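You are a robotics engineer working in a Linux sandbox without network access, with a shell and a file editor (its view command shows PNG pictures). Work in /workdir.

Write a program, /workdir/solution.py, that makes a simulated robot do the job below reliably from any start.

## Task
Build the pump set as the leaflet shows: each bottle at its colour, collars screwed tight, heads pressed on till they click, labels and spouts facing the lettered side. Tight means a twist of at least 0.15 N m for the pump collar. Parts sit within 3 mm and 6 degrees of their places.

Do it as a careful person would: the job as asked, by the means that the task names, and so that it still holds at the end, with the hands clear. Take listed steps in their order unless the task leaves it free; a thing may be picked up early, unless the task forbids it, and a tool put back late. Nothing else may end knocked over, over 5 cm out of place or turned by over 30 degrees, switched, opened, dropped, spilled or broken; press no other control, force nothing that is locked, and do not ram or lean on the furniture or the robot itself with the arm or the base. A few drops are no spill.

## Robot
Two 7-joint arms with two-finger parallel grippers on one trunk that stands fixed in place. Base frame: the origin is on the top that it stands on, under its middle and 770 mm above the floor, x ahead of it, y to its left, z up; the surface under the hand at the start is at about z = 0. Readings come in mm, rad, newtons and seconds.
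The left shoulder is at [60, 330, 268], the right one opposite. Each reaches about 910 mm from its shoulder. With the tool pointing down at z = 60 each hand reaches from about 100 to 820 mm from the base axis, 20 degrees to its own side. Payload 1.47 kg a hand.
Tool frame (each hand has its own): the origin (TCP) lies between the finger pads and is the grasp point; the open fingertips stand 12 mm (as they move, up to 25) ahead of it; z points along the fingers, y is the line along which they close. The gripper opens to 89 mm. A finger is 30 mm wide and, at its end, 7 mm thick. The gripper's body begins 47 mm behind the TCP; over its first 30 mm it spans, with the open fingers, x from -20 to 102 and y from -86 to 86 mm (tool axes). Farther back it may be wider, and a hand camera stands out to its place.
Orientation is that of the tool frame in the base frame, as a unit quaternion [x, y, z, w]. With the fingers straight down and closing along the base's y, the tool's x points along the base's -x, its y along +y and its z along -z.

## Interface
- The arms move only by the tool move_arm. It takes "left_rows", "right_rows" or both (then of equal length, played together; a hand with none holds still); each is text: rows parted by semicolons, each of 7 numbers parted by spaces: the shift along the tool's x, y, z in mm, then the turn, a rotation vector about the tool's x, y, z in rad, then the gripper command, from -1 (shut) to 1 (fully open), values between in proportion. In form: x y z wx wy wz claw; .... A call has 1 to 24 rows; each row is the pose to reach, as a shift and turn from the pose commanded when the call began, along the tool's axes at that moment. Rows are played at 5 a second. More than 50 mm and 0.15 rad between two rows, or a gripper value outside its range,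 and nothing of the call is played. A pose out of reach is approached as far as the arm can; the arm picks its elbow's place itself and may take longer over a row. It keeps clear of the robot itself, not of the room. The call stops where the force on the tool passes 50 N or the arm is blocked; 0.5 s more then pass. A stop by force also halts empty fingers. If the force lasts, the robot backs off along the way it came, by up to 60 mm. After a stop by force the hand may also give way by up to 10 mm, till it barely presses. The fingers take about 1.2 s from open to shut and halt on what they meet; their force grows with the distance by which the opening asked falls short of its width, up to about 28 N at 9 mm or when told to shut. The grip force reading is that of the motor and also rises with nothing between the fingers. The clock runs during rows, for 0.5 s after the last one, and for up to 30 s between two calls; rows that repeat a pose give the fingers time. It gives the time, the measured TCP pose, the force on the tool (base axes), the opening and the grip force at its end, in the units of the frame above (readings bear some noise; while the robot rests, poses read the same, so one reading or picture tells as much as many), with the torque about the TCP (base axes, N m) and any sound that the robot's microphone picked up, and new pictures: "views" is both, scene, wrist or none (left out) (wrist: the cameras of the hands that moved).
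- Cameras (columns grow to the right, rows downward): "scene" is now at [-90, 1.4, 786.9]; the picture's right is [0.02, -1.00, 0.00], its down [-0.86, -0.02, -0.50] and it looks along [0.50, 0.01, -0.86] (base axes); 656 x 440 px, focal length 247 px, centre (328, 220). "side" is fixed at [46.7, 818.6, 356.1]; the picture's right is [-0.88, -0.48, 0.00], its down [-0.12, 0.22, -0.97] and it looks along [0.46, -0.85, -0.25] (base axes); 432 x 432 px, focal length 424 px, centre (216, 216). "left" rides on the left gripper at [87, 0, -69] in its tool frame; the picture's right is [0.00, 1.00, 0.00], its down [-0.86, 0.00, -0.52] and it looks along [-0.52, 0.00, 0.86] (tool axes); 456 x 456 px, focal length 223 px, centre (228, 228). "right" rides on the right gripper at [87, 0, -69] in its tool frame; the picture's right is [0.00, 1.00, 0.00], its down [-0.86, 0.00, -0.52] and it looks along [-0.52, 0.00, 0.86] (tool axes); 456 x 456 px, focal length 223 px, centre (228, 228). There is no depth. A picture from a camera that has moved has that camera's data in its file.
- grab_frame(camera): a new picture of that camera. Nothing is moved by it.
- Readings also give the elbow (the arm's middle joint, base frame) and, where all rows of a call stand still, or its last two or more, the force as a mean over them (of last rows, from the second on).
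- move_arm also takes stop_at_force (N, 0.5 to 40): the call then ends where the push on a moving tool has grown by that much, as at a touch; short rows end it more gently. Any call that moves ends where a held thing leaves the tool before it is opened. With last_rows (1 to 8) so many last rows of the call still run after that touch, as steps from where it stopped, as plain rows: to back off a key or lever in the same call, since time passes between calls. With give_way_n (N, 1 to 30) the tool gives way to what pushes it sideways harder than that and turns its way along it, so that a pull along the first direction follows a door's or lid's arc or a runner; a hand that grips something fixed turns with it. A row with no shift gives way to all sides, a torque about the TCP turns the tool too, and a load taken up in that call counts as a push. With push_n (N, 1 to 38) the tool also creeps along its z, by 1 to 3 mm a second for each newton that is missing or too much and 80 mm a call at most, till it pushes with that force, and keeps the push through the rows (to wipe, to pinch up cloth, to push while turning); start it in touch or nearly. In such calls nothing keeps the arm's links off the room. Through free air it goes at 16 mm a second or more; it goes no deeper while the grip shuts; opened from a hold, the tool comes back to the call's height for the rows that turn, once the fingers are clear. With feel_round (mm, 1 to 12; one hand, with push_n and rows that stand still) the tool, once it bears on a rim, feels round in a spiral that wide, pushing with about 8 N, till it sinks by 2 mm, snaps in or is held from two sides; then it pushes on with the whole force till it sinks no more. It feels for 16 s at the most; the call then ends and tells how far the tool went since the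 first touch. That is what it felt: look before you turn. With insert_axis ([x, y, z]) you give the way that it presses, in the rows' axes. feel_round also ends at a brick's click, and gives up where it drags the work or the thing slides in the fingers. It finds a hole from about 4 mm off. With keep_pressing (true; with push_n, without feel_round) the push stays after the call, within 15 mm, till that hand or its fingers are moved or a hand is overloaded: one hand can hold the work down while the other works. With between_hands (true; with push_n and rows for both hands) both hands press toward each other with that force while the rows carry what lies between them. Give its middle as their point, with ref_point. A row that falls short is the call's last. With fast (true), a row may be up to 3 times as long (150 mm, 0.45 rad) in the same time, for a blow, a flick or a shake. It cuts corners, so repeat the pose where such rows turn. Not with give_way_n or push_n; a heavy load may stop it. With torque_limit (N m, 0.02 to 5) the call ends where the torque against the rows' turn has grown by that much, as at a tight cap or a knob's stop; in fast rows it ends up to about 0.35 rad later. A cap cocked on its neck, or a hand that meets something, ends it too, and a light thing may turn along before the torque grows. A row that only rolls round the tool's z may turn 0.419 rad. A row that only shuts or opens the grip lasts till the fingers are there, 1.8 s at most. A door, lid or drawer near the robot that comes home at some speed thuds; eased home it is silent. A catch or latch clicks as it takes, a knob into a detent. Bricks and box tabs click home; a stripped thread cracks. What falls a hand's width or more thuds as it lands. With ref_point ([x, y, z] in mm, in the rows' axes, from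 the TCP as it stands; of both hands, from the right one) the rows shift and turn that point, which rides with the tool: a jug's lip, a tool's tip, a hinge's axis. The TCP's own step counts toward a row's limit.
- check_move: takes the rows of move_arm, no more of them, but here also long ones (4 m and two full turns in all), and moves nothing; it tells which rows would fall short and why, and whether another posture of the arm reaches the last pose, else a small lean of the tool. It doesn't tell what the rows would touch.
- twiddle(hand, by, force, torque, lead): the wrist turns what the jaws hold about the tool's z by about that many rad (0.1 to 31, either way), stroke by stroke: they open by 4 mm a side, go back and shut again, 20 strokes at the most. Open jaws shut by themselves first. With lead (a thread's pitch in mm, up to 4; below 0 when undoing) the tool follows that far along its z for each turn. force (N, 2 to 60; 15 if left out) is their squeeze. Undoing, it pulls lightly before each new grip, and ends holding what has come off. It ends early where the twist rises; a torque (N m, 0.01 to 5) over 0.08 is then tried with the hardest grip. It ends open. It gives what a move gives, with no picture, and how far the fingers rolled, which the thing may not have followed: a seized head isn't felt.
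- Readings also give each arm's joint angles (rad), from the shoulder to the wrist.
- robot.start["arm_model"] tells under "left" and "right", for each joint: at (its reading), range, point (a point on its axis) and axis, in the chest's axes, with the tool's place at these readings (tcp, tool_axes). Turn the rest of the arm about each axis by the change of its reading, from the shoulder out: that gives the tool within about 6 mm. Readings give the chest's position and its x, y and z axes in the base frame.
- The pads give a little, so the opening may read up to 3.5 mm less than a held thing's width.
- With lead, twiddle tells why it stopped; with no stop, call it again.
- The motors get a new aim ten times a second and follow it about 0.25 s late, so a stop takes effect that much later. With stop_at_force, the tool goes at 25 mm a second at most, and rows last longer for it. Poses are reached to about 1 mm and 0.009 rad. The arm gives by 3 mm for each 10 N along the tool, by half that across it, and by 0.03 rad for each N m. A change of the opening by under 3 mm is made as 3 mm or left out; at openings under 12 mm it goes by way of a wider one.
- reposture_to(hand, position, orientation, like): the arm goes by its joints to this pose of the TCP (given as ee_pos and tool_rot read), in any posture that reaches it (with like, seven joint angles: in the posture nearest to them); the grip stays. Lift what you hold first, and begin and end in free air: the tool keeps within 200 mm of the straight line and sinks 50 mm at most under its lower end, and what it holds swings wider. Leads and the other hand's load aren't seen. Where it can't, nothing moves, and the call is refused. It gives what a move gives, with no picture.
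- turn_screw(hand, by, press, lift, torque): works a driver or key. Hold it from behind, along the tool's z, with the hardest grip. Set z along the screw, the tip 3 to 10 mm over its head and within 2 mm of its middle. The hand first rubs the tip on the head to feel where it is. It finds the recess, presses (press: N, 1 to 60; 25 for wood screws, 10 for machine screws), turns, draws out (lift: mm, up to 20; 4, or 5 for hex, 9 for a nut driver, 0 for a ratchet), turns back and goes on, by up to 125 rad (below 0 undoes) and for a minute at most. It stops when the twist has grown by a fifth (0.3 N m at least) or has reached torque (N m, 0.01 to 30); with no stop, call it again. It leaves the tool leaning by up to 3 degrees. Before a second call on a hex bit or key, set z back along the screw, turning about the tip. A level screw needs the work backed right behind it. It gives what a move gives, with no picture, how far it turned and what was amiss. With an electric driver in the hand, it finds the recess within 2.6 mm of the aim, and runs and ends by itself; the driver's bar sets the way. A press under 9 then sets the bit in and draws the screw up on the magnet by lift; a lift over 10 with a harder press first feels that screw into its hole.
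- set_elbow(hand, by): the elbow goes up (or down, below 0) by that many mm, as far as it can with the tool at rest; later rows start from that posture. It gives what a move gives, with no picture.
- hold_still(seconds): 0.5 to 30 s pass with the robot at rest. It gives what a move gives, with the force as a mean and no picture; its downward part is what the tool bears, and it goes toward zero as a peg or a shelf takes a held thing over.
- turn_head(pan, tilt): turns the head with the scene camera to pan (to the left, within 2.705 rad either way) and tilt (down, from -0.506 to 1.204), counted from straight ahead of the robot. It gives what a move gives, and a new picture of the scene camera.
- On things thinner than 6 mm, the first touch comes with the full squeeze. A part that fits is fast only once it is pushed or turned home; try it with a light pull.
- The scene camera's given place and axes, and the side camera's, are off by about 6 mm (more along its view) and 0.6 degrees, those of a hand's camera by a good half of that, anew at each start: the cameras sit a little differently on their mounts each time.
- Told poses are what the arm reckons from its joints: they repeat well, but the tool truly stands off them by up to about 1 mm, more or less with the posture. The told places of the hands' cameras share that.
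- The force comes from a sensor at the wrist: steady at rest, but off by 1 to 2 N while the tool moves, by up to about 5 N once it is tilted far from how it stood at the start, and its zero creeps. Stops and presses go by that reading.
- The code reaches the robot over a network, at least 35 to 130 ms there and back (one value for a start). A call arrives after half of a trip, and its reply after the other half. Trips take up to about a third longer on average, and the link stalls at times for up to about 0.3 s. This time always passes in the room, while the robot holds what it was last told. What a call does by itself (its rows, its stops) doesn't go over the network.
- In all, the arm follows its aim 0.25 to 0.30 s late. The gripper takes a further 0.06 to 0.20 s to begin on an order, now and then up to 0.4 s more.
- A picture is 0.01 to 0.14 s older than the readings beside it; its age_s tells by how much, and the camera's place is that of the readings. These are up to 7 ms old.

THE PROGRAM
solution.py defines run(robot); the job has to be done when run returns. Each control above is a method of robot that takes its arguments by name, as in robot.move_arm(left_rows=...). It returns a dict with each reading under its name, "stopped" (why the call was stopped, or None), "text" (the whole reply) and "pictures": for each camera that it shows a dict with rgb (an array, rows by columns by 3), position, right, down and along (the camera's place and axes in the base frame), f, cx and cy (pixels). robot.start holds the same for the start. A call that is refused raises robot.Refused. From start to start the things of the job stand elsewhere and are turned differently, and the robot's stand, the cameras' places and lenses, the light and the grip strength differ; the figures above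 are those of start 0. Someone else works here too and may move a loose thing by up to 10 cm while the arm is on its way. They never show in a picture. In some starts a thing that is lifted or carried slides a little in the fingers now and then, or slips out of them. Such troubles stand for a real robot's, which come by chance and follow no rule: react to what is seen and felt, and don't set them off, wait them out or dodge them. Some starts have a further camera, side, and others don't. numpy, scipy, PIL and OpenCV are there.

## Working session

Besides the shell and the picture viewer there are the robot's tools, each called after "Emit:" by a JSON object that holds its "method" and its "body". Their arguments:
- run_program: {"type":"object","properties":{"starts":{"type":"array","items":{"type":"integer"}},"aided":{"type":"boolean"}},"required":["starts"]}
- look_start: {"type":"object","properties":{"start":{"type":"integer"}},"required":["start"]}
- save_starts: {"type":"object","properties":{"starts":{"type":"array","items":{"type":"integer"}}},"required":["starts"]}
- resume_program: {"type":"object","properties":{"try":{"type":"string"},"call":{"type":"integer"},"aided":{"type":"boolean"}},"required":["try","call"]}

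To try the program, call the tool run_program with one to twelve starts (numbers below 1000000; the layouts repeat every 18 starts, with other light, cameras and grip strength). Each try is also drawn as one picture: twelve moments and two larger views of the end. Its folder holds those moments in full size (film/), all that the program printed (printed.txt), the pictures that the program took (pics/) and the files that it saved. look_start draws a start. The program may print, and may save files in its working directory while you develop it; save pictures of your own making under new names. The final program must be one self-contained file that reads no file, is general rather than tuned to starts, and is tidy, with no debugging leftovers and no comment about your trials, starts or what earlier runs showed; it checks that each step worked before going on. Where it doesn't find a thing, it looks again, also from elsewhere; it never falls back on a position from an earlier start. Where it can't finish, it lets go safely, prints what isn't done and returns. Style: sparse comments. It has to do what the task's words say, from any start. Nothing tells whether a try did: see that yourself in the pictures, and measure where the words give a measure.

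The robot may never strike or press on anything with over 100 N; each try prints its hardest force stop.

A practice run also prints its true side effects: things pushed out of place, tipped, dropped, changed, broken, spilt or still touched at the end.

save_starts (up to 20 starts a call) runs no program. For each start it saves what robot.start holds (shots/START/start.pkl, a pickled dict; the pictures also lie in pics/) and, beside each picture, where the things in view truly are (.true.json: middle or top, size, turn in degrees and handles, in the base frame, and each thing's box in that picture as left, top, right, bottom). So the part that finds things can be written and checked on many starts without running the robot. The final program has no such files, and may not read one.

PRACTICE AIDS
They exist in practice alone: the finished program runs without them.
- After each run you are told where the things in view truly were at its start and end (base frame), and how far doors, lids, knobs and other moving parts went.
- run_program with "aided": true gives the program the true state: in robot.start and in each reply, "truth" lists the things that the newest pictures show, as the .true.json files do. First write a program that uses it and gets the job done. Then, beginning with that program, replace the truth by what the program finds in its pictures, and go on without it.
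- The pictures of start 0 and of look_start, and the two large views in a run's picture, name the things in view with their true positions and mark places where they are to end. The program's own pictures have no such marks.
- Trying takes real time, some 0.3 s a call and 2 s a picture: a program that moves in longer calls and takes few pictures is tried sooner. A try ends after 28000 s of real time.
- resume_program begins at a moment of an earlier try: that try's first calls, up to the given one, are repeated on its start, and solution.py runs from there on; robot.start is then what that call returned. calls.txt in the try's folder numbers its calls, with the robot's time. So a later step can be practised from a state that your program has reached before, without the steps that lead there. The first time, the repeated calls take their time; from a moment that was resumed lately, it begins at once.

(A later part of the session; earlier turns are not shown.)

View /workdir/runs/048_start234/film.png

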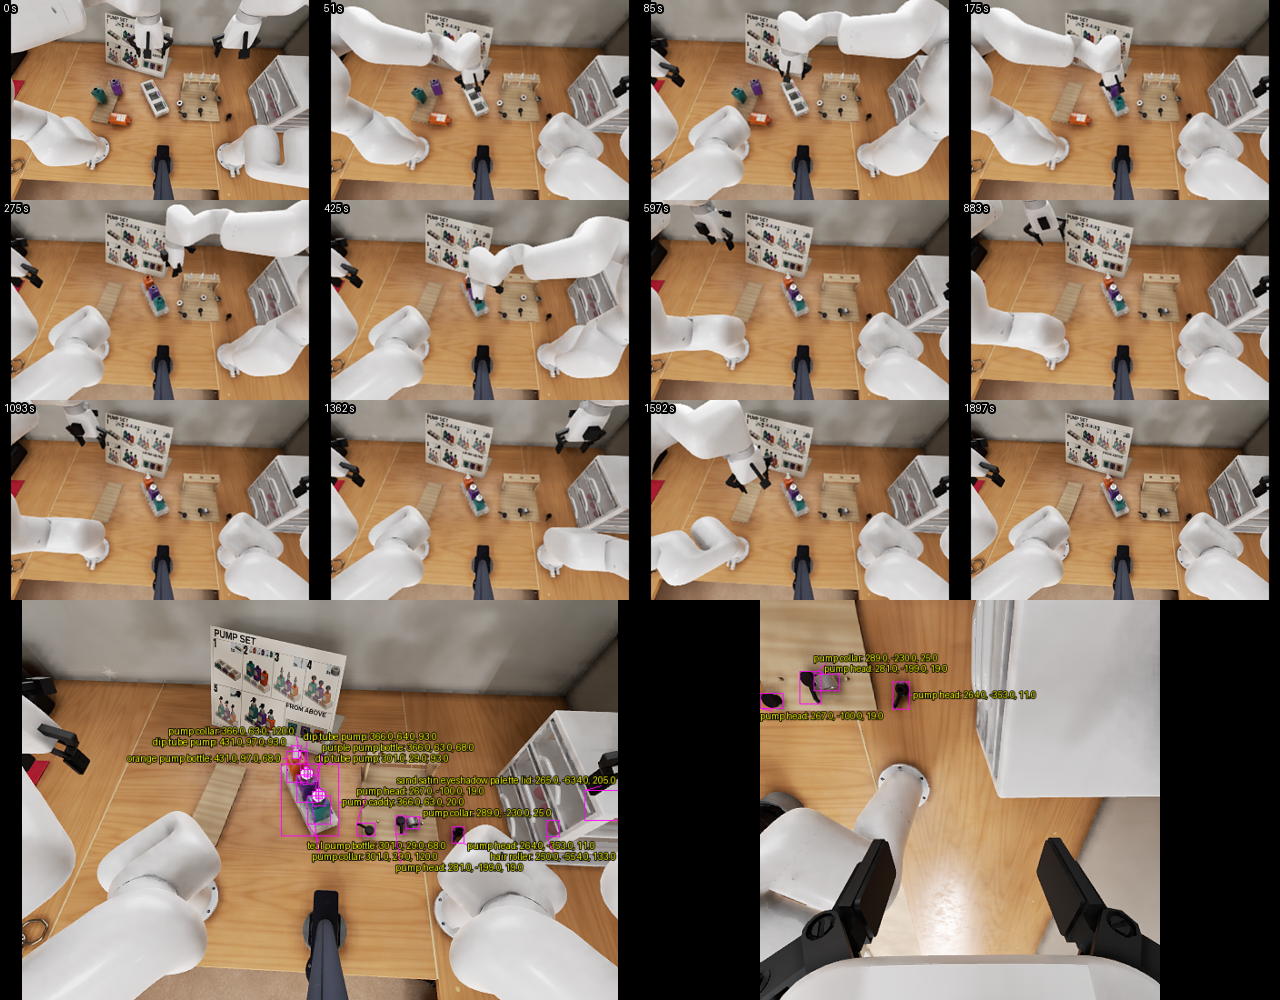

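```bash
cd /workdir; awk '/^  #/{n=substr($1,2)+0} n>=336 && n<=400' runs/048_start234/log.txt | grep -v "repo\|peek\|OFF" | cut -c1-220 | head -120; cat dev/ex.py; cat dev/wrap.py
```

```text
  #336 [570.3] r move take<pick<fetch<install p[377.3, -324.2, 62.6] w45.2 F[0.8, 0.3, 0.5]  
  #337 [572.1] r move take<pick<fetch<install p[377.3, -320.0, 34.9] w45.2 F[0.1, -0.1, 0.5] {'stop_at_force': 6} 
  #338 [573.5] r move grip<take<pick<fetch<install p[377.3, -320.1, 35.2] w33.1 F[0.5, -0.2, 0.5]  
  #339 [574.7] r move lift<pick<fetch<install p[377.3, -320.1, 54.7] w33.1 F[0.5, 0.4, 0.2]  
  #340 [576.2] r move rise<travel<go<insert<install p[377.5, -320.0, 234.1] w33.1 F[0.8, 0.0, 0.2]  
!! Surprise ('the collar slipped from the fingers',) swing<travel<go<insert<install
  #342 [579.7] l move grip<survey p[200.2, 474.8, 370.3] w88.9 F[-0.2, 0.0, 0.0]  
  #358 [602.7] r move grip<survey p[200.2, -475.1, 370.0] w88.9 F[0.8, 0.3, 0.4]  
    (sup 0.81 n 1598)
 caddy [365.6  62.6   0.3] yaw 27.5 tilt 0.0 (no truth)
 on_seat collar 2 sup 0.34 n 292 off [-0.3 -0.5 -4. ] [431.2  96.2 112.3] yaw 25.9 tilt 0.7 (no truth)
survey: caddy [365.6  62.6   0.3] yaw 27.5 tilt 0.0 rack [ 363.8 -200.9    0.5] yaw -90.2 tilt 0.0 tray [337.9 331.1  -1.1] yaw 81.3 tilt 0.0 
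     collar [457.4 137.7  25.4] yaw -59.7 tilt 93.8 False
     head [ 275.7 -361.9   21.9] yaw 55.7 tilt 175.7 False
     head [ 258.3 -111.5    6. ] yaw 148.3 tilt 6.4 False
     head [ 292.9 -202.6    7.1] yaw -89.4 tilt 8.8 False
 examined collar [444.4 125.7   7.3] yaw 8.1 tilt 45.9
 plan collar None
!! Surprise ('no collar is within reach',) fetch<install
# ex.py RUN kind x,y,z shots : redo an examine offline
from fake import *
import re
def world(run,call):
    S=pickle.load(open('../runs/%s/snaps.pkl'%run,'rb')); s=S[max(k for k in S if k<=call)]; w=World()
    if s['caddy'] is None: s=S[min(k for k in S if k>0)]
    w.caddy,w.rack,w.leaflet,w.fence=s['caddy'],s['rack'],s['leaflet'],s['fence']
    w.loose=[Part(KINDS[n],T,[],u) for n,T,u in s['parts']]; w.stacks=[[KINDS[n] for n in x] for x in s['stacks']]; w.tight=s['tight']
    x,y,a=TRAYS[int(run.split('start')[1])%18]; w.tray=pose((x,y,0),np.radians(a)*EZ)
    M={}
    for n,a in s['arms'].items(): M[n]=Mount(CAMERA); M[n].T,M[n].gains=a['mount'],a['gains']
    return w,M
if __name__=='__main__':
  run,kind=sys.argv[1],KINDS[sys.argv[2]]; S=pickle.load(open('../runs/%s/shots.pkl'%run,'rb')); rows=[]
  for arg in sys.argv[3:]:
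    at,ids=arg.split(':'); at=np.array(at.split(','),float); ids=list(map(int,ids.split(',')))
    w,M=world(run,S[ids[0]]['call']); views=[mkview(S[i],M[S[i]['cam']]) for i in ids]
    fits=[identify(kind,views,at,w.screens(),w.floors(at))]
    for f in fits[:3]: print('sup %.2f n %d merit %.2f'%(f.support,f.count,f.merit),apply(f.T,kind.middle).round(1),fmt(f.T))
    print([(t['centre'],t['yaw'],t['tilt']) for t in S[ids[0]]['truth'] if sys.argv[2] in t['name']])
    rows+=[draw(v,[fits[0]],3,130) for v in views]
  cv2.imwrite('/tmp/ex.png',np.vstack([np.hstack(rows[i:i+3]+[rows[0]*0]*(3-len(rows[i:i+3]))) for i in range(0,len(rows),3)])[...,::-1])


# ================= development wrapper (not part of the final program)
import pickle, sys, time, traceback
SHOTS = []
LOG = open('log.txt', 'w')
def log(*a): print(*a, file=LOG, flush=True)
def fmt(T): return '%s yaw %.1f tilt %.1f' % (T[:3, 3].round(1), np.degrees(heading(T)), np.degrees(tilt(T)))
def stack(n=2): return '<'.join(f.name for f in traceback.extract_stack()[::-1] if f.name not in ('stack', 'f', 'call', 'play', 'run', '<module>', '_run_code', '_run_module_as_main', 'persist', 'setback', 'move', 'look', 'repose', 'wrapped', '__init__', '<listcomp>', '<lambda>', '<genexpr>'))[:70]
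class Spy:
    def __init__(s, r):
        s.r = r; s.start = r.start; s.Refused = r.Refused; s.truth = []; s.n = 0; s.drop_at = None
        s.state = {k: v for k, v in r.start.items() if k not in ('pictures', 'truth', 'text')}
    def __getattr__(s, n):
        def f(**kw):
            if s.drop_at is not None and s.n >= s.drop_at:
                s.drop_at = None
                for arm in JOBS[0].arms:
                    if arm.load:
                        log('** injected drop of', arm.load.kind.name, arm.T[:3, 3].round()); print('** drop', arm.load.kind.name, arm.T[:3, 3].round())
                        s.r.move_arm(**{arm.name + '_rows': '0 0 0 0 0 0 %.3f' % ((arm.width + 12) / 44.5 - 1)}); s.r.move_arm(**{arm.name + '_rows': '0 0 0 0 0 0 -1'}); s.n += 2
            s.n += 1
            try: o = getattr(s.r, n)(**kw)
            except s.r.Refused as e:
                log('   REFUSED', n, stack(), str(e)[:300], {k: np.round(v, 2).tolist() if isinstance(v, list) else v for k, v in kw.items() if 'rows' not in k}); s.n -= 1; raise
            s.state.update({k: v for k, v in o.items() if k not in ('pictures', 'truth', 'text')})
            h = kw.get('hand') or kw.get('camera') or ('left' if 'left_rows' in kw else 'right')
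            extra = [l for l in o['text'].split('\n') if not l.startswith(('t:', 'left_', 'right_', 'chest', 'head pan', 'left joints', 'right joints'))]
            if n == 'grab_frame':
                log('  #%d shot %d %s %s' % (s.n, len(SHOTS), h, stack()))
            elif h in ('left', 'right'):
                log('  #%d [%.1f] %s %s %s p%s w%.1f F%s %s %s' % (s.n, s.state['t'], h[0], n[:4], stack()[:34], np.round(s.state[h + '_ee_pos'], 1).tolist(), s.state[h + '_grip_width'],
                    np.round(s.state[h + '_wrist_force'], 1).tolist(), {k: v for k, v in kw.items() if isinstance(v, (int, float))} or '', ' | '.join(extra)[:300]))
            if o.get('pictures'):
                s.truth = o.get('truth') or []
                for c, p in o['pictures'].items():
                    SHOTS.append(dict(p, cam=c, truth=o.get('truth'), state=dict(s.state), tag=stack(), call=s.n))
            return o
        return f
NAMES = {'pump': 'dip tube pump', 'collar': 'pump collar', 'head': 'pump head'}
def versus(robot, kind, T):
    things = robot.truth['things'] if isinstance(robot.truth, dict) else robot.truth
    name = 'pump caddy' if kind is None else NAMES.get(kind.name, kind.name)
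    X = apply(T, CADDY[0].points if kind is None else kind.points)
    lo, hi = (CADDY[0].points if kind is None else kind.points).min(0), (CADDY[0].points if kind is None else kind.points).max(0)
    c = apply(T, (lo + hi) / 2)
    same = [t for t in things if name in t['name'] or (kind in BOTTLES and kind.tint in t['name'] and 'bottle' in t['name'])]
    if not same: return fmt(T) + ' (no truth)'
    t = min(same, key=lambda t: norm(c - t['centre']))
    return '%s err %s yaw %.1f/%.1f tilt %.1f/%.1f' % (c.round(1), (c - t['centre']).round(1), np.degrees(heading(T)), t['yaw'], np.degrees(tilt(T)), t['tilt'])
def hook(cls, name, after=None, before=None):
    plain = getattr(cls, name)
    def wrapped(*a, **k):
        if before: before(*a, **k)
        out = plain(*a, **k)
        if after: after(out, *a, **k)
        return out
    setattr(cls, name, wrapped)
JOBS = []
def snapshot(job):
    w = job.world
    return dict(tray=w.tray, caddy=w.caddy, rack=w.rack, leaflet=w.leaflet, fence=w.fence, parts=[(p.kind.name, p.T, p.sure) for p in w.loose],
                stacks=[[k.name for k in s] for s in w.stacks], tight=list(w.tight), calibrated=[a.name for a in job.calibrated],
                arms={a.name: dict(mount=a.mount.T, gains=a.mount.gains, opening=a.opening,
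                                   load=a.load and (a.load.kind.name, a.load.T, a.load.grasp.T, a.load.origin)) for a in job.arms})
SNAPS = {}
plain_run = run
def run(robot):
    robot = Spy(robot)
    np.set_printoptions(suppress=True, linewidth=200)
    def setback(self, *a): Exception.__init__(self, *a); log('!!', type(self).__name__, a, stack()); print('[%d] %s' % (robot.state['t'], a[0]))
    Setback.__init__ = setback
    hook(Job, '__init__', lambda o, j, r: JOBS.append(j))
    def step(j, step, *a):
        log('== call %d t %.0f cpu %.0f' % (robot.n, robot.state['t'], time.process_time()), step.__name__, [getattr(x, 'name', x) for x in a]); SNAPS[robot.n] = snapshot(j)
    hook(Job, 'persist', before=step)
    hook(Job, 'survey', lambda o, j: log('survey: caddy', fmt(j.world.caddy), 'rack', fmt(j.world.rack), 'tray', fmt(j.world.tray), ''.join('\n     %s %s %s' % (p.kind.name, fmt(p.T), p.sure) for p in j.world.loose)))
    hook(Job, 'examine', lambda o, j, p: log(' examined', p.kind.name, fmt(p.T)))
    hook(Job, 'plan', lambda o, j, p, k: log(' plan', p.kind.name, o[0] and (o[0].arm.name, round(o[0].cost, 1), o[1].use, 'lean %.0f' % np.degrees(lean(p.T @ o[1].T)), o[0].posture.round(2))))
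    hook(World, 'track', lambda o, w, p, *a: log(' track', p.kind.name, versus(robot, p.kind, p.T)))
    hook(World, 'track_caddy', lambda o, w, *a: log(' caddy', versus(robot, None, w.caddy)))
    hook(World, 'on_seat', lambda o, w, kind, k, *a, **kw: log(' on_seat', kind.name, k, 'sup %.2f n %d' % (o.support, o.count), 'off', (inv(w.seat(kind, k)) @ o.T)[:3, 3].round(1), versus(robot, kind, o.T)))
    hook(Job, 'check_load', lambda o, j, arm: log(' load', arm.load.kind.name, 'slid', (arm.load.grasp.T @ arm.load.T)[:3, 3].round(1), np.degrees(rotvec(arm.load.grasp.T @ arm.load.T)).round(1), versus(robot, arm.load.kind, arm.T @ arm.load.T)))
    def moved(o, arm, *goals, **k):
        if not o['stopped'] and gap(arm.T, goals[-1]) > 0: ERRS.append(gap(arm.T, goals[-1]))
        if not o['stopped'] and gap(arm.T, goals[-1]) > 2.5: log('   OFF by', (arm.T[:3, 3] - goals[-1][:3, 3]).round(1))
    ERRS, SUPS = [], []
    def followed(o, part, view):
        best = [b for b in SUPS if b.T is part.T]
        log('    first %.2f' % SUPS[0].support, 'best %.2f n %d' % (best[0].support, best[0].count) if best else 'kept', 'of', len(SUPS)); SUPS.clear()
    hook(Part, 'follow_in_hand', followed)
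    hook(Arm, 'move', moved)
    plain_refine = Body.refine
    def refine(bodies, views, *a, **k):
        out = plain_refine(bodies, views, *a, **k)
        if sys._getframe(1).f_code.co_name == 'fit': SUPS.append(out)
        if sys._getframe(1).f_code.co_name in ('track', 'track_caddy'): log('    (sup %.2f n %d)' % (out.support, out.count))
        return out
    Body.refine = refine
    rng = np.random.default_rng(int(sum(p['rgb'].sum() for p in (robot.start.get('pictures') or {}).values())) + FAULTS.get('seed', 0))
    def reposed(o, arm, goal):
        if np.abs(goal - arm.q).max() > 0.2 and not o: log('   POSTURE off', goal.round(2), (arm.q - goal).round(2))
    hook(Arm, 'repose', reposed)
    def restore(o, j, r):
        w, K = j.world, {k.name: k for k in BOTTLES + [PUMPS, COLLARS, HEADS]}
        w.caddy, w.rack, w.leaflet, w.fence = np.array(SNAP['caddy']), np.array(SNAP['rack']), np.array(SNAP['leaflet']), SNAP['fence']
        w.tray = np.array(SNAP['tray'])
        w.loose = [Part(K[n], np.array(T), [], False) for n, T, s in SNAP['parts']]
        w.stacks, w.tight = [[K[n] for n in s] for s in SNAP['stacks']], SNAP['tight']; w.snapped = [len(s) == 4 for s in w.stacks]
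        j.calibrated, j.begun, j.surveys = set(j.arms), True, 1
        for a in j.arms: a.mount.T, a.mount.gains, a.opening = np.array(SNAP['arms'][a.name]['mount']), np.float32(SNAP['arms'][a.name]['gains']), min(a.width, OPEN - 1)
        steps = list(j.steps())[SNAP['step']:][:FAULTS.get('steps', 99)]
        j.steps = lambda: iter(steps)
    if 'SNAP' in globals(): hook(Job, '__init__', restore)
    left = dict(FAULTS)
    def chance(name, p):
        if left.get(name, 0) > 0 and rng.random() < p:
            left[name] -= 1; return True
    def picked(o, j, *a):
        if chance('drop', FAULTS.get('p', 0.25)): robot.drop_at = robot.n + int(rng.choice([0, 0, 1, 1, 2, 2, 3, 4, 6]))
    hook(Job, 'pick', picked)
    def examined(o, j, p):
        if p.kind in BOTTLES and chance('label', 0.25):
            p.T = p.T @ spin(np.pi / 2 * rng.integers(1, 4)); log('** injected label'); print('** label')
    hook(Job, 'examine', examined)
    def guarded(plain):
        def wrapped(*a):
            try: return plain(*a)
            except ValueError: log('!! ValueError', traceback.format_exc()); print('ValueError'); raise
        wrapped.__name__ = plain.__name__
        return wrapped
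    for name in ('survey', 'install', 'tighten', 'check_labels', 'point_spout', 'fit_head'): setattr(Job, name, guarded(getattr(Job, name)))
    askew, plain_seat = [0], World.seat
    World.seat = lambda w, kind, k: plain_seat(w, kind, k) @ spin(askew[0] * (kind is HEADS))
    def inserting(j, arm, k):
        if arm.load.kind is HEADS and chance('spout', 0.3):
            askew[0] = rng.choice([-1, 1]) * rng.choice([0.15, 0.5, 1.0, 2.5]); log('** injected askew', askew); print('** askew', askew)
        elif chance('caddy', 0.05):
            j.world.caddy = shift(*rng.uniform(-60, 60, 2)) @ j.world.caddy; log('** injected caddy'); print('** caddy')
    hook(Job, 'insert', before=inserting)
    hook(Job, 'let_go', lambda *a: askew.__setitem__(0, 0))
    try: plain_run(robot)
    finally:
        log('end t %.0f cpu %.0f' % (robot.state['t'], time.process_time()), 'move errors', np.percentile(ERRS + [0], (50, 90, 99)).round(2))
        pickle.dump(SHOTS, open('shots.pkl', 'wb')); pickle.dump(SNAPS, open('snaps.pkl', 'wb'))
```

```bash
cd /workdir; awk '/^  #/{n=substr($1,2)+0} n>=336' runs/048_start234/log.txt | grep -v "^  #\|(sup\| caddy \[" | cut -c1-160 | head -150; cat src/40_find.py
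```

```text
!! Surprise ('the collar slipped from the fingers',) swing<travel<go<insert<install
 on_seat collar 2 sup 0.34 n 292 off [-0.3 -0.5 -4. ] [431.2  96.2 112.3] yaw 25.9 tilt 0.7 (no truth)
     collar [457.4 137.7  25.4] yaw -59.7 tilt 93.8 False
     head [ 275.7 -361.9   21.9] yaw 55.7 tilt 175.7 False
     head [ 258.3 -111.5    6. ] yaw 148.3 tilt 6.4 False
     head [ 292.9 -202.6    7.1] yaw -89.4 tilt 8.8 False
 examined collar [444.4 125.7   7.3] yaw 8.1 tilt 45.9
 plan collar None
!! Surprise ('no collar is within reach',) fetch<install
 on_seat collar 2 sup 0.38 n 290 off [-0.4 -0.9 -3.7] [431.6  95.9 112.5] yaw 25.1 tilt 1.3 (no truth)
     collar [263.8  54.1  21.7] yaw 17.6 tilt 89.3 False
     head [ 260.3 -112.3    5.9] yaw 147.8 tilt 0.0 True
     head [ 277.  -360.9   22.5] yaw 53.9 tilt 171.2 False
     head [ 293.4 -200.3    6.8] yaw -88.8 tilt 0.0 True
 examined collar [272.7  41.4   7.5] yaw -3.3 tilt 26.0
 plan collar None
!! Surprise ('no collar is within reach',) fetch<install
 on_seat collar 2 sup 0.37 n 290 off [ 0.5 -0.5 -3.9] [432.1  96.8 112.4] yaw 27.1 tilt 2.9 (no truth)
     collar [313.   81.3  21.9] yaw 26.6 tilt 89.6 False
     head [ 259.8 -111.7    7.7] yaw 148.6 tilt 0.0 True
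     head [ 293.2 -200.3    6.3] yaw -89.4 tilt 0.0 True
     head [ 276.3 -360.8   22. ] yaw 55.2 tilt 173.1 False
 examined collar [321.4  67.1  11.3] yaw 1.1 tilt 0.0
 plan collar None
!! Surprise ('no collar is within reach',) fetch<install
 on_seat collar 2 sup 0.37 n 292 off [-0.1 -0.6 -4. ] [431.6  96.3 112.3] yaw 25.4 tilt 1.4 (no truth)
     collar [452.2 105.1  21.3] yaw 117.5 tilt 94.8 False
     head [ 259.4 -111.8    6.2] yaw 147.4 tilt 0.0 True
     head [ 293.3 -200.2    7.1] yaw -89.4 tilt 0.0 True
     head [ 275.4 -363.2   22.6] yaw 54.0 tilt 176.9 False
 examined collar [461.7  87.3  21.6] yaw 117.0 tilt 92.1
 plan collar None
!! Surprise ('no collar is within reach',) fetch<install
 on_seat collar 2 sup 0.33 n 288 off [-1.3 -0.1 -4.2] [430.2  96.2 112. ] yaw 30.6 tilt 1.2 (no truth)
     collar [ 263.3 -120.8   15.9] yaw -116.3 tilt 73.6 False
     head [ 276.8 -359.6   22.9] yaw 56.8 tilt 173.4 False
     head [ 292.9 -202.     6.6] yaw -89.6 tilt 7.0 False
!! Surprise ("the collar isn't where it was seen",) examine<fetch<install
 on_seat collar 2 sup 0.37 n 294 off [-0.7 -0.6 -3.8] [431.2  95.6 112.4] yaw 23.8 tilt 1.7 (no truth)
     collar [438.3 131.7  23.6] yaw 119.1 tilt 86.0 False
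     head [ 260.3 -111.9    7.6] yaw 148.9 tilt 0.0 True
     head [ 293.3 -200.2    6.6] yaw -89.0 tilt 0.0 True
     head [ 276.8 -360.9   22.1] yaw 54.5 tilt 171.0 False
 examined collar [440.7 127.9   7.8] yaw 9.6 tilt 35.8
 plan collar None
!! Surprise ('no collar is within reach',) fetch<install
 on_seat collar 2 sup 0.33 n 293 off [ 0.2  0.2 -3.7] [431.5  97.1 112.6] yaw 28.3 tilt 2.1 (no truth)
     collar [630.1 390.   15.8] yaw 83.6 tilt 66.1 False
     head [ 293.2 -200.5    7.4] yaw -89.8 tilt 0.0 True
     head [ 275.5 -359.9   23.8] yaw 56.9 tilt 177.4 False
     head [ 259.6 -113.3    6.7] yaw 149.1 tilt 0.0 True
!! Surprise ("the collar isn't where it was seen",) examine<fetch<install
 on_seat collar 2 sup 0.38 n 293 off [-1.1 -0.3 -3.9] [430.5  96.  112.4] yaw 26.5 tilt 1.3 (no truth)
     collar [462.1  86.2  22.6] yaw 116.0 tilt 87.9 False
     head [ 259.4 -113.2    6. ] yaw 148.6 tilt 0.0 True
     head [ 275.6 -362.3   21.7] yaw 54.7 tilt 175.4 False
     head [ 292.7 -203.     6.7] yaw -89.6 tilt 9.6 False
 examined collar [463.1  88.9   3.5] yaw -3.6 tilt 25.4
 plan collar None
!! Surprise ('no collar is within reach',) fetch<install
 on_seat collar 2 sup 0.37 n 293 off [ 0.2  0.1 -4.2] [431.4  97.  112. ] yaw 24.6 tilt 2.0 (no truth)
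     collar [461.9  86.5  22. ] yaw 118.4 tilt 90.2 False
     head [ 293.4 -200.2    7.1] yaw -90.1 tilt 0.0 True
     head [ 277.6 -360.3   22.3] yaw 55.2 tilt 169.2 False
     head [ 258.5 -111.5    8.3] yaw 148.9 tilt 8.2 False
 examined collar [461.4  85.7   6.4] yaw -11.2 tilt 25.6
 plan collar None
!! Surprise ('no collar is within reach',) fetch<install
 on_seat collar 2 sup 0.41 n 292 off [-1.6 -1.  -3.8] [430.4  95.1 112.5] yaw 26.8 tilt 2.6 (no truth)
     collar [456.4 104.2   4.3] yaw 0.4 tilt 0.0 True
     head [ 258.3 -111.7    6.2] yaw 149.0 tilt 6.7 False
     head [ 275.6 -361.4   22.1] yaw 56.0 tilt 175.1 False
     head [ 293.7 -200.     7.8] yaw -90.0 tilt 0.0 True
 examined collar [456.4 104.2   4.3] yaw 0.4 tilt 0.0
 plan collar None
!! Surprise ('no collar is within reach',) fetch<install
 on_seat collar 2 sup 0.35 n 290 off [ 0.9  0.8 -3.6] [432.   98.2 112.7] yaw 28.7 tilt 4.5 (no truth)
     collar [268.6  41.6  18.7] yaw -62.3 tilt 91.7 False
     head [ 258.9 -111.5    8.2] yaw 148.3 tilt 5.9 False
     head [ 292.9 -201.5    6.5] yaw -88.9 tilt 5.9 False
     head [ 276.4 -360.7   22.2] yaw 54.1 tilt 171.4 False
 examined collar [266.9  38.2   8.4] yaw -6.3 tilt 9.1
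 plan collar None
!! Surprise ('no collar is within reach',) fetch<install
 on_seat collar 2 sup 0.36 n 288 off [-1.  -0.3 -4.1] [430.5  96.1 112.2] yaw 28.2 tilt 0.9 (no truth)
     collar [259.6  51.6  14.6] yaw 23.3 tilt 84.5 False
     head [ 259.7 -112.7    6. ] yaw 148.5 tilt 0.0 True
     head [ 276.7 -359.7   23.1] yaw 54.8 tilt 169.6 False
     head [ 292.8 -202.7    6.9] yaw -89.2 tilt 9.6 False
 examined collar [267.4  38.2   7.9] yaw -0.4 tilt 15.9
 plan collar None
!! Surprise ('no collar is within reach',) fetch<install
 on_seat collar 2 sup 0.38 n 291 off [-1.4 -1.3 -3.5] [430.8  94.9 112.8] yaw 26.1 tilt 3.2 (no truth)
     collar [311.5  87.9  26.4] yaw -17.7 tilt 90.7 False
     head [ 259.7 -112.6    6.4] yaw 148.2 tilt 0.0 True
     head [ 293.6 -200.6    7.5] yaw -90.4 tilt 0.0 True
     head [ 275.9 -360.5   22.5] yaw 57.0 tilt 176.2 False
 examined collar [325.4  68.4   8.1] yaw 5.3 tilt 12.5
 plan collar None
!! Surprise ('no collar is within reach',) fetch<install
end t 1897 cpu 531 move errors [0.49 0.86 1.31]


# ---------------------------------------------------------------- finding things

def ramp(x, zero, one):
    return np.clip((x - zero) / (one - zero), 0, 1)


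def balance(views):
    """Sets a camera's gains so that the table has the colour of wood."""
    spots = np.array([(x, y, 0) for x in range(120, 520, 10) for y in range(-480, 500, 10)], float)
    seen = []
    for view in views:
        uv = view.pixels(spots)
        seen.append(view.sample(np.float32(view.rgb), uv)[view.clear(uv) & (np.linalg.norm(spots - view.eye, axis=1) < 520)])
    seen = np.vstack(seen) + 8
    views[0].mount.gains = np.float32((1.27, 1, 0.68) / np.median(seen / seen[:, 1:2], axis=0))


@functools.lru_cache(18)
def tints(view):
    """Layers from 0 to 255 that tell how much each pixel looks like each material."""
    rgb = cv2.GaussianBlur(view.rgb * view.mount.gains, (0, 0), 0.7)
    rgb *= 150 / np.median(rgb.mean(2)[view.hidden == 0])
    r, g, b = cv2.split(np.log(rgb + 12))
    light = (r + g + b) / 3 - np.log(162)
    layers = {"teal": ramp(g - r, 0.08, 0.25), "purple": ramp(b - g, 0.1, 0.3) * ramp(r - g, 0, 0.1),
              "orange": ramp(r - g, 0.4, 0.55) * ramp(b - g, 0.1, -0.1), "dark": ramp(light, -0.1, -1.1),
              "hole": ramp(rgb.max(2), 70, 30), "board": ramp(r - g, 0.34, 0.08) * ramp(g - b, 0.02, 0.12)}
    plain = (1 - layers["teal"]) * (1 - layers["purple"])
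    layers["grey"] = plain * ramp(r - b, 0.5, 0.1)
    layers["white"] = layers["grey"] * ramp(light, -0.3, 0.2)
    layers["black"] = plain * ramp(rgb[..., 0] - 0.6 * rgb[..., 2], 80, 35)
    return {tint: np.uint8(255 * layer + 0.5) for tint, layer in layers.items()}


@functools.lru_cache(18)
def steepness(view):
    """A weight for each pixel: high where it looks straight down."""
    uv = np.dstack(np.meshgrid(*map(np.arange, view.size)))
    return (ramp(-unit(view.rays(uv))[..., 2], 0.35, 1) ** 1.5 * (view.hidden == 0)).astype(np.float32)


def sweep(views, probes, turns, low, high, cell, screens=()):
    """Scores the shape, turned each way, at each place of a level grid. Returns the scores and the places.

    A probe is a material, a weight and the shape's points that should (or, below 0, should not) show it.
    """
    size = np.round((np.array(high) - low) / cell).astype(int) + 1
    edge = int(max(np.linalg.norm(points, axis=1).max() for _, _, points in probes) / cell + 60 / cell) + 1
    whole = tuple(int(n) for n in size[::-1] + 2 * edge)
    corners = np.float32([(0, 0), (0, 1), (1, 0), (1, 1)]) * 50

    def warp(image, H):
        return cv2.warpPerspective(image, H, whole, flags=cv2.INTER_LINEAR | cv2.WARP_INVERSE_MAP)

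    def sights(z):
        """For each view: the map from the grid at that height into it, and how much its word counts in each cell."""
        tall = [Piece(np.maximum(apply(T, piece.points), (-1e4, -1e4, z)), facing=EZ) for pieces, T in screens
                for piece in pieces if apply(T, piece.points)[:, 2].max() > z + 10]
        for view in views:
            c = apply(inv(view.T), np.column_stack([low + (corners[:, ::-1] - edge) * cell, np.full(4, z)]))
            c = np.column_stack([view.f * c[:, :2] + c[:, 2:] * view.centre, c[:, 2]])
            H = np.column_stack([(c[2] - c[0]) / 50, (c[1] - c[0]) / 50, c[0]])
            trust = steepness(view) * np.float32((400 / max(view.eye[2] - z, 100)) ** 1.5)
            yield view, H, warp(trust * (1 - view.silhouette(tall, np.eye(4))), H)

    scores = np.zeros((len(turns), *size), np.float32)
    levels = collections.defaultdict(lambda: collections.defaultdict(list))
    for score, T in zip(scores, turns):
        for tint, weight, points in probes:
            for i, j, k in np.round(apply(T, points) / (cell, cell, 4)).astype(int) + (edge, edge, 0):
                levels[4 * max(k, 0)][tint, weight / len(points)].append((score, i, j))
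    for z, needs in levels.items():
        seen = list(sights(z))
        total = sum(trust for _, _, trust in seen) + 0.1
        shown = {tint: sum(trust * warp(tints(view)[tint], H) for view, H, trust in seen) / 255
                 for tint in {tint for tint, _ in needs}}
        for (tint, weight), cells in needs.items():
            layer = weight * (shown[tint] + 0.06 * (weight < 0)) / total
            for score, i, j in cells:
                score += layer[i:i + size[0], j:j + size[1]]
    return scores, low + cell * np.dstack(np.meshgrid(*map(np.arange, size), indexing="ij"))


def peaks(scores, places, turns, count, apart):
    """The best poses, each some way from the others."""
    best, found = scores.max(0), []
    for _ in range(count):
        i, j = np.unravel_index(best.argmax(), best.shape)
        found.append((float(best[i, j]), shift(*places[i, j]) @ turns[scores[:, i, j].argmax()]))
        best = np.where(np.linalg.norm(places - places[i, j], axis=2) < apart, -9, best)
    return found


def border(x, y, z, step):
    xs, ys = (np.linspace(*span, int(abs(span[1] - span[0]) / step) + 2) for span in (x, y))
    return np.vstack([pad(xs, y, z), pad(x, ys[1:-1], z)])


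FLOOR = np.array([20, -620]), np.array([760, 640])
CADDY_PROBES = [("white", 1, np.vstack([pad(np.linspace(-108, 108, 11), [33], 40),
                                        pad((-107, -37, 37, 107), (-32, -10, 10), 40)])),
                ("white", -0.7, border((-128, 128), (-53, 53), 40, 30))]
CADDY_PROBES += [(colour, 0.4, pad(PITCH * (k - 1) + np.array([-12, 0, 12]), (-35, -31), 40)) for k, colour in enumerate(COLOURS)]
RACK_PROBES = [("board", 1, border((-96, 96), (-116, 30), 8, 25)),
               ("board", -1, np.vstack([pad((-116, 116), np.linspace(-136, 30, 8), 4), pad(np.linspace(-93, 93, 9), [-136], 4)])),
               ("board", 0.5, pad((-90, -31, 31, 90), (72, 90, 108), SHELF_TOP)),
               ("white", 0.5, pad((-PUMP_PITCH, 0, PUMP_PITCH), [SHELF_Y], 120))]
TRAY_PROBES = [("board", 1, border((-42, 42), (-127, 127), 8, 25)), ("board", -1, border((-60, 60), (-145, 145), 4, 25))]
LEAFLET_PROBES = [("grey", 1, np.vstack([pad(np.linspace(-195, 195, 12), [-97 + 0.46 * z], z) for z in (16, 48, 100)])),
                  ("grey", -1, np.vstack([pad(np.linspace(-195, 195, 12), [-115], 0), pad((-235, 235), (-95, -70, -45), 0)]))]


def spot(views, probes, yaws, cell):
    """The best score and pose of a large thing that stands on the table."""
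    turns = [spin(yaw) for yaw in yaws]
    return peaks(*sweep(views, probes, turns, *FLOOR, cell), turns, 1, 0)[0]


def calibrate(near, far, caddy):
    """Finds how a hand's camera sits on it, from the caddy seen from several sides."""
    body = Body(CADDY, caddy, (20, 20, 0.7, 0.001, 0.001, 0.1))
    body.refine(near, (10, 8, 6, 4, 2), near[0].mount)
    return body.refine(near + far, (3, 2, 0, 0), near[0].mount)


def hidden_share(screens, eye, centre):
    return 1 - in_sight(screens, eye, centre + box((-10, 0, 10), (-10, 0, 10), (0, 8))).mean()


def best_views(views, centre, size, screens=()):
    """The nearest views that show all of a thing from above."""
    corners = centre + box(*[(-size, size)] * 3)
    fit = [view for view in views if view.clear(view.pixels(centre)) and view.inside(view.pixels(corners)).all()
           and unit(view.eye - centre)[2] > 0.5 and hidden_share(screens, view.eye, centre) < 0.5]
    return sorted(fit, key=lambda view: norm(view.eye - centre))[:5]


def looks(views, tint, X):
    """How much the points look like a material; a half where none of them shows."""
    seen = [view.sample(tints(view)[tint], view.pixels(X))[view.clear(view.pixels(X))] / 255 for view in views]
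    return np.concatenate(seen + [[0.5]]).mean()


def overlap(kind, T, views):
    """How well the shape covers the pixels of its material, and no others near it."""
    shares = []
    for view in views:
        seen, tint = view.hidden == 0, tints(view)[kind.tint] / np.float32(255)
        inner = view.silhouette(kind.pieces, T) * seen
        outer = cv2.dilate(inner, np.ones((1 + 2 * int(0.2 * kind.length * view.scale(T[:3, 3])),) * 2, np.uint8)) * seen
        shares.append((tint * inner).sum() / (inner.sum() + (tint * (outer - inner)).sum() + 1))
    return float(np.mean(shares))


def identify(kind, views, near, screens, floors):
    """Fits the part near a place in each way that it may lie there. Returns the best fit."""
    def ranked(poses, spans):
        fits = [Body(kind.pieces, T, (6, 6, 4, 0.25, 0.25, 0.3), kind.middle, screens=screens).refine(views, spans)
                for T in poses]
        for fit in fits:
            fit.merit = fit.support + overlap(kind, fit.T, views)
        return sorted(fits, key=lambda fit: -fit.merit)

    def reversed_poses(poses):
        return [T @ shift(z=2 * kind.waist) @ spin(np.pi, EY) for T in poses if abs(T[2, 2]) < 0.6]

    poses, within = [], 24 if kind.length > 100 else 14
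    for rest in kind.rests:
        turns = kind.turns(36, floors, [rest])
        scores, places = sweep(views, kind.probes, turns, near[:2] - within, near[:2] + within, 2, screens)
        scores, places = scores.reshape(len(turns), -1), places.reshape(-1, 2)
        guesses = [(scores[k].max(), shift(*places[scores[k].argmax()]) @ turns[k]) for k in np.argsort(-scores.max(1))[:48]]
        guesses = [T for _, T in sorted(guesses, key=lambda guess: -guess[0] - overlap(kind, guess[1], views))]
        poses += guesses[:2] + [T for T in guesses[2:] if kind.apart(T, guesses[0]) > 2][:1]
    poses = [fit.T for fit in ranked(poses, (6, 4, 4, 3, 0))[:4]]
    best, random = ranked(poses + reversed_poses(poses[:2]), (5, 3, 2, 2, 1, 0))[0], np.random.default_rng(0)
    for attempt in range(4):
        if 0.25 < best.support < 0.7:
            centre = apply(best.T, kind.middle)
            if attempt == 1:
                poses = [shift(*centre[:2]) @ T for T in kind.turns(12 if kind.round else 8, [np.mean(floors)])]
            else:
                moves = random.normal(0, 0.04, (5, 3)) + np.outer((-0.28, -0.14, 0, 0.14, 0.28), best.T[:3, 2])
                poses = [pose(centre + kind.length * move * (1, 1, 0), random.normal(0, 0.15) * EZ) @ pose(-centre) @ best.T
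                         for move in moves] + reversed_poses([best.T])
            best = max(best, ranked(poses, (8, 6, 4, 3, 2, 1, 0))[0], key=lambda fit: fit.merit)
    return best


def face_label(colour, T, views, screens):
    """Turns a bottle's pose till its -y is the labelled face. Also tells how clear the case is."""
    spots = box(np.linspace(-15, 15, 7), [-23], np.linspace(47, 83, 9))
    sides, shares = [T @ spin(a) for a in angles(4)], []
    for side in sides:
        total, weights = 0.05, 0.1
        for view in views:
            X = apply(side, spots)
            seen = view.clear(view.pixels(X)) & in_sight(screens, view.eye, X)
            weight = seen * ramp(np.dot(unit(X.mean(0) - view.eye), side[:3, 1]), 0.25, 0.55)
            total += (weight * (1 - view.sample(tints(view)[colour], view.pixels(X)) / 255)).mean()
            weights += weight.mean()
        shares.append(total / weights)
    return sides[np.argmax(shares)], float(np.diff(sorted(shares))[-1])
```

```bash
cd /workdir; cat dev/reg.py; cat dev/fake.py; cat src/20_shapes.py; ls dev
```

```text
# regression of first survey on stored runs
from lib import *
KINDS={k.name:k for k in BOTTLES+[PUMPS,COLLARS,HEADS]}
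NAMES={'pump':'dip tube pump','collar':'pump collar','head':'pump head'}
runs=sorted(sum([glob.glob('/workdir/runs/%s_*/snaps.pkl'%p) for p in sys.argv[2].split(',')],[]))[int(sys.argv[1])::2]
for run in runs:
    run=run[:-10]; SN=pickle.load(open(run+'/snaps.pkl','rb')); S=pickle.load(open(run+'/shots.pkl','rb')); keys=sorted(SN)
    if len(keys)<2: continue
    sn=SN[keys[1]]; M={}
    for n,a in sn['arms'].items(): M[n]=Mount(CAMERA); M[n].T,M[n].gains=a['mount'],a['gains']
    shots=list(itertools.takewhile(lambda s:'survey' in s['tag'],S)); views=[mkview(s,M[s['cam']]) for s in shots]
    truth={(t['name'],tuple(t['centre'])):t for s in shots for t in (s['truth'] or [])}.values()
    w=World(); t0=time.time(); w.find_fixtures(views); w.caddy=sn['caddy']; w.find_parts(views,[],len(sys.argv)>3); out=[]
    for p in w.loose:
        k=p.kind; c=apply(p.T,(k.points.min(0)+k.points.max(0))/2)
        same=[t for t in truth if t['name']==NAMES.get(k.name,k.tint+' pump bottle')]
        if not same: continue
        t=min(same,key=lambda t:norm(c-t['centre'])); e=norm(c-t['centre']); dt=np.degrees(tilt(p.T))-t['tilt']
        if e>(3.5 if p.sure else 10) or (p.sure and abs(dt)>8): out.append('%s%s e%.0f dt%.0f'%(k.name,'!' if p.sure else '',e,dt))
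    print(run.split('/')[-1],len(w.loose),'unsure',sum(not p.sure for p in w.loose),'%.0fs'%(time.time()-t0),out,flush=True)
from lib import *
from xl import ARM_MODEL
KINDS={k.name:k for k in BOTTLES+[PUMPS,COLLARS,HEADS]}
class Fake:
    class Refused(Exception): pass
    def __init__(s):
        s.start={'arm_model':ARM_MODEL,'chest position':[0,0,268]}; s.ch={n:Chain(ARM_MODEL[n],np.array([0,0,268.])) for n in('left','right')}; s.q={}; s.w={'left':OPEN,'right':OPEN}; s.want=0; s.calls=0
        for n in s.ch: s.q[n]=s.ch[n].at.copy(); s.start.update(s.rep(n))
    def rep(s,n):
        T=s.ch[n].forward(s.q[n][None])[2][0]; s.calls+=1
        return {n+'_ee_pos':T[:3,3],n+'_tool_rot':Rotation.from_matrix(T[:3,:3]).as_quat(),n+'_joint angles':s.q[n],n+'_grip_width':s.w[n],n+'_wrist_force':[0,0,0],'stopped':None,'text':'heard: snap'}
    def reposture_to(s,hand,like,**k): s.q[hand]=np.array(like); return s.rep(hand)
    def grab_frame(s,**k): return None
    def twiddle(s,hand,**k): s.w[hand]=49; return dict(s.rep(hand),stopped='torque')
    def move_arm(s,left_rows=None,right_rows=None,**k):
        n='left' if left_rows else 'right'; rows=np.array([r.split() for r in (left_rows or right_rows).split(';')],float); T0=s.ch[n].forward(s.q[n][None])[2][0]
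        for r in rows:
            q,miss=s.ch[n].solve(s.q[n][None],(T0@pose(r[:3],r[3:6]))[None],8); s.q[n]=q[0]
        if miss[0]>1: print('    short',n,miss,q.round(1),[sys._getframe(i).f_code.co_name for i in (3,4)])
        s.w[n]=s.want if rows[-1,6]==-1 else (rows[-1,6]+1)*44.5
        return dict(s.rep(n),stopped='torque' if 'torque_limit' in k else None)
TRAYS={7:(320,341,-83),8:(367,332,-87),11:(360,317,-90),12:(343,335,-84),16:(354,398,-93),17:(310,382,-78),3:(322,291,-88),6:(314,280,-80),10:(349,350,-93),13:(264,392,-87),14:(366,222,-87),15:(338,332,-99),0:(339,332,-99),1:(375,272,-90),2:(305,380,-90),4:(325,301,-90),5:(361,250,-87),9:(381,246,-86)}
def setup(k):
    r=Fake(); j=Job(r); d=pickle.load(open('world_%d.pkl'%k,'rb')); w=j.world
    w.caddy,w.rack,w.leaflet,w.fence=d['caddy'],d['rack'],d['leaflet'],d['fence']; w.loose=[Part(KINDS[n],T,[],True) for n,T in d['parts']]
    x,y,a=TRAYS[k]; w.tray=pose((x,y,0),np.radians(a)*EZ)
    for a in j.arms: r.q[a.name]=a.rest; a.state.update(r.rep(a.name))
    j.stale=False; j.examine=lambda p:setattr(p,'T',p.kind.resting(p.T) if apply(p.T,p.kind.points)[:,2].min()<-2 else p.T); j.check_load=lambda a:None; j.aim=lambda kind,k,v:w.seat(kind,k); j.check_seat=lambda kind,k,v:w.seat(kind,k)
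    w.track=lambda *a:None; w.track_caddy=lambda *a:None; Arm.look=lambda s:None
    w.on_seat=lambda kind,k,*a:Body([],w.seat(kind,k),[0]*6); j.check_labels=lambda:None
    def survey(): j.stale=False
    j.survey=survey
    return r,j
if __name__=='__main__':
  for k in map(int,sys.argv[1].split(',')):
    r,j=setup(k); out=[]; t0=time.time()
    pick,ways_in,go,ho=j.pick,j.ways_in,j.go,j.hand_over
    def p(part,way,grasp):
        r.want=grasp.width; out.append('%s%s%s%.1f'%(part.kind.name[0] if part.kind is not PUMPS else 'd',way.arm.name[0].upper(),{TAKE:'',GIVE:'g',CLEAR:'x'}[grasp.use],way.cost)); pick(part,way,grasp)
    def g(way):
        if sys._getframe(1).f_code.co_name in('insert','hand_over'): out[-1]+='>%.1f'%way.cost
        go(way)
    def h(giver,kk):
        r.want=24.8 if giver.load.kind is HEADS else r.want; return ho(giver,kk)
    j.pick,j.go,j.hand_over=p,g,h
    for name,step,*args in j.steps():
        for _ in range(3):
          try:
            if step==j.tighten: r.want=34
            step(*args); break
          except Setback as e: out.append('FAIL(%s)'%(e))
        else: break
    print(k,'%.0fs'%(time.time()-t0),r.calls,' '.join(out),flush=True)


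# ---------------------------------------------------------------- shapes

# Weights on the outward slope of red, green, blue and warmth at an outline.
DARK, PALE = np.array([1, 1, 1, 0]) / 3, np.array([0, 0, -0.4, 0.8])
CAMERA = frame((87, 0, -69.3), (-0.5168, 0, 0.8561), EY)
OPEN = 88.8


def reach(width):
    """How far the fingertips stand ahead of the TCP."""
    return float(np.interp(width, (0, 10, 20, 34, 48, 70, 89), (24.3, 25.1, 25.3, 24.8, 23.2, 18.8, 12.1)))


def rounded(half_x, zs, ys, r):
    a = np.linspace(0, np.pi / 2, 5)
    return np.array([(sx * (half_x - r + r * np.cos(t)), y, z + sz * r * (np.sin(t) - 1))
                     for sx in (-1, 1) for z, sz in zip(zs, (-1, 1)) for t in a for y in ys])


def finger_pads(width):
    tip, y = reach(width), width / 2
    return [Piece(points * (1, side, 1), DARK) for side in (-1, 1) for points in (
        rounded(15, (tip - 37, tip - 0.4), (y, y + 1.8), 3), rounded(16, (tip - 39, tip), (y + 1.8, y + 6.5), 3))]


def finger_backs(width):
    tip, y = reach(width), width / 2
    knee = (np.interp(width, (0, 25, 89), (54, 63, 86)), np.interp(width, (0, 25, 89), (-38, -42, -65)))
    parts = [box((-12, 12), (y + 6, y + 13), (tip - 45, tip - 9)),
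             np.vstack([box((-16, 16), (y, y + 15), (tip - 38, tip - 52)), box((-16, 16), (8, 34), (-50,))]),
             np.vstack([box((-8, 8), (y + 6, y + 18), (tip - 39,)), box((-8, 8), (knee[0],), (knee[1] - 8, knee[1] + 6)),
                        box((-8, 8), (30, 52), (-75,))])]
    return [Piece(points * (1, side, 1)) for side in (-1, 1) for points in parts]


PALM = [Piece(np.vstack([box((-28, 28), (-48, 48), (-44,)), box((-38, 38), (-52, 52), (-120, -155))]))]
LENS = [Piece(np.vstack([box((72, 106), (-16, 16), (-64, -100)), box((30,), (-8, 8), (-130,))])),
        Piece(box((-61, -30), (-20, 20), (-78, -120)))]

PITCH, POCKET, CADDY_TOP = 74.0, 25.0, 40.0
CADDY = [Piece(box((-115, 115), (-40, 40), (0, CADDY_TOP)), PALE)]
for _x in (-PITCH, 0, PITCH):
    CADDY += [Piece(pad((_x - POCKET, _x + POCKET), (-POCKET, POCKET), CADDY_TOP), DARK, EZ),
              Piece(pad((_x - 20, _x + 20), (-36, -29), CADDY_TOP), DARK, EZ)]

COLOURS = ("teal", "purple", "orange")
THREAD = 6.0

# Each part has its z along its axis and its label or spout toward -y.
BOTTLE = [Piece(np.vstack([rounded(h, (-h, h), (z,), 2.6)[:, (0, 2, 1)]
                           for h, z in ((20.4, 0), (23, 2.6), (23, 91.6), (21.7, 93))])),
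          Piece(lathe((12, 93), (12, 112.2))), Piece(ring(9.2, 112.2), DARK, EZ)]

PUMP = [Piece(lathe((2.6, -97), (3.1, -96), (3.1, -38.5), n=16), PALE),
        Piece(lathe((3.6, -38.5), (7.6, -28.5), (7.6, 0), n=24), PALE), Piece(lathe((11.9, 0), (11.9, 2.5)), PALE),
        Piece(lathe((7.2, 2.5), (7.2, 19.5), n=24), PALE), Piece(lathe((4, 19.5), (4, 34.7), (3.2, 35.7), n=24), PALE)]

PUMP_TOP = [Piece(piece.points) for piece in PUMP[2:]]

COLLAR = [Piece(lathe((16.9, 0), (16.9, 15.5), (15.6, 20))), Piece(ring(8.2, 20), DARK, EZ), Piece(ring(15.5, 20), None, EZ),
          Piece(ring(13.3, 0), DARK, -EZ), Piece(ring(16.8, 0), None, -EZ)]


def tube(*spine):
    return np.vstack([apply(frame(at, way, EX), ring(3.5, 0, 12)) for at, way in spine])


HEAD = [Piece(lathe((8.6, 0), (8.6, 11.3), n=24), DARK),
        Piece(lathe((9, 11.3), (12.2, 13), (12.2, 21.8), (11.2, 22.8))),
        Piece(tube(((0, -10, 18.9), -EY), ((0, -32.5, 17.1), (0, -1, -0.3))), DARK),
        Piece(tube(((0, -32.5, 17.1), (0, -1, -0.3)), ((0, -37.4, 12), (0, -1, -1))), DARK)]

SHELF_TOP, SHELF_Y, PUMP_PITCH, BOARD_TOP = 112.0, 90.0, 62.0, 8.0
BOARD = Piece(box((-105, 105), (-125, 125), (0, BOARD_TOP)))
SHELF = [Piece(box(xs, (65, 115), (low, SHELF_TOP))) for xs, low in (((-100, 100), 104), ((-100, -92), 0), ((92, 100), 0))]
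PEGS = [Piece(lathe((3, BOARD_TOP), (3, 19), n=8) + (x, -68, 0)) for x in (-PUMP_PITCH, 0, PUMP_PITCH)]
RACK, RACK_FACES = [BOARD] + SHELF + PEGS, [BOARD, Piece(pad((-100, 100), (65, 115), SHELF_TOP), None, EZ)]
TRAY = [Piece(box((-50, 50), (-135, 135), (0, BOARD_TOP)))]
TABLE = [Piece(box((-200, 1000), (-1000, 1000), (-30, 0)))]
LEAFLET = [Piece(np.vstack([pad((-210, 210), (-97, 97), 0), pad((-210, 210), (25, 50), 267)]))]
MAST = [Piece(box((-80, 85), (-45, 45), (0, 70))), Piece(box((-130, 25), (-45, 45), (0, 900)))]
# The arms stay within these bounds: walls ahead and to the sides, and a wall shelf on brackets to the right.
BOUNDS = [Piece(box((740, 1200), (-1200, 1200), (0, 1200))), Piece(box((-600, 900), (850, 1200), (0, 1200))),
          Piece(box((-600, 480), (-1200, -360), (715, 1200))),
          Piece(np.vstack([pad((-600, 900), (-1200, -560), 720), pad((-600, 900), (-1200, -720), 480),
                           pad((-600, 900), (-1200, -720), 0)]))]
FEET = [Piece(lathe((66, 0), (66, 10), (50, 40), (50, 130), (62, 260), n=12) + (60, y, 0)) for y in (-330, 330)]
a.png
a0.png
a1.png
b.png
b1.py
base.py
c.png
c1.py
c1.txt
c2.py
c2.txt
c3.txt
c4.txt
cache_0.pkl
cache_1.pkl
cache_10.pkl
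cache_11.pkl
cache_12.pkl
cache_13.pkl
cache_14.pkl
cache_15.pkl
cache_16.pkl
cache_17.pkl
cache_2.pkl
cache_3.pkl
cache_4.pkl
cache_5.pkl
cache_6.pkl
cache_7.pkl
cache_8.pkl
cache_9.pkl
cal1.py
cal2.py
cal3.py
clear_res.pkl
col1.py
col2.py
d1.py
d2.py
d3.py
d4.py
d5.py
d6.py
d7.py
e1.py
e2.py
e3.py
e4.py
e5.py
e6.py
e7.py
e8.py
e9.py
ed.py
ex.py
ex2.py
f1.txt
f2.txt
f_after.txt
f_before.txt
fake.py
fing.py
ft.py
ft2.py
g1.py
g2.py
g3.py
g4.py
g5.py
h1.py
h2.py
h2a.txt
h2b.txt
h3.py
h4.py
h5.py
h6.py
ih.py
kin1.py
l1.py
l1_0.pkl
l1_1.pkl
l2.py
l3.py
lib.py
list.py
list2.py
loads.pkl
loads2.pkl
m0.png
m1.png
m2.png
m2.py
mem.py
mem_after.txt
mem_before.txt
mkloads.py
mkloads2.py
mont.py
o1.txt
o2.txt
p1.py
p2.py
p3.py
p4.py
r1.py
r2.py
rect.py
reg.py
s1.py
sh1.py
sh2.py
sh3.py
sh4.py
sh5.py
shfit.py
show.py
snap.py
src_v1
src_v2
src_v3
src_v4
src_v5
src_v6
sv.py
t1.py
t2.py
t3.py
t4.py
t5.py
t6.py
t7.py
v1.py
v2.py
v3.py
v4.py
v5.py
v6.py
v7.py
v8.py
v9.py
w1.py
world_0.pkl
world_1.pkl
world_10.pkl
world_11.pkl
world_12.pkl
world_13.pkl
world_14.pkl
world_15.pkl
world_16.pkl
world_17.pkl
world_2.pkl
world_3.pkl
world_4.pkl
world_5.pkl
world_6.pkl
world_7.pkl
world_8.pkl
world_9.pkl
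wrap.py
x_clear.py
x_hop.py
x_press.py
xl.py
xlib.py
z1.py
```

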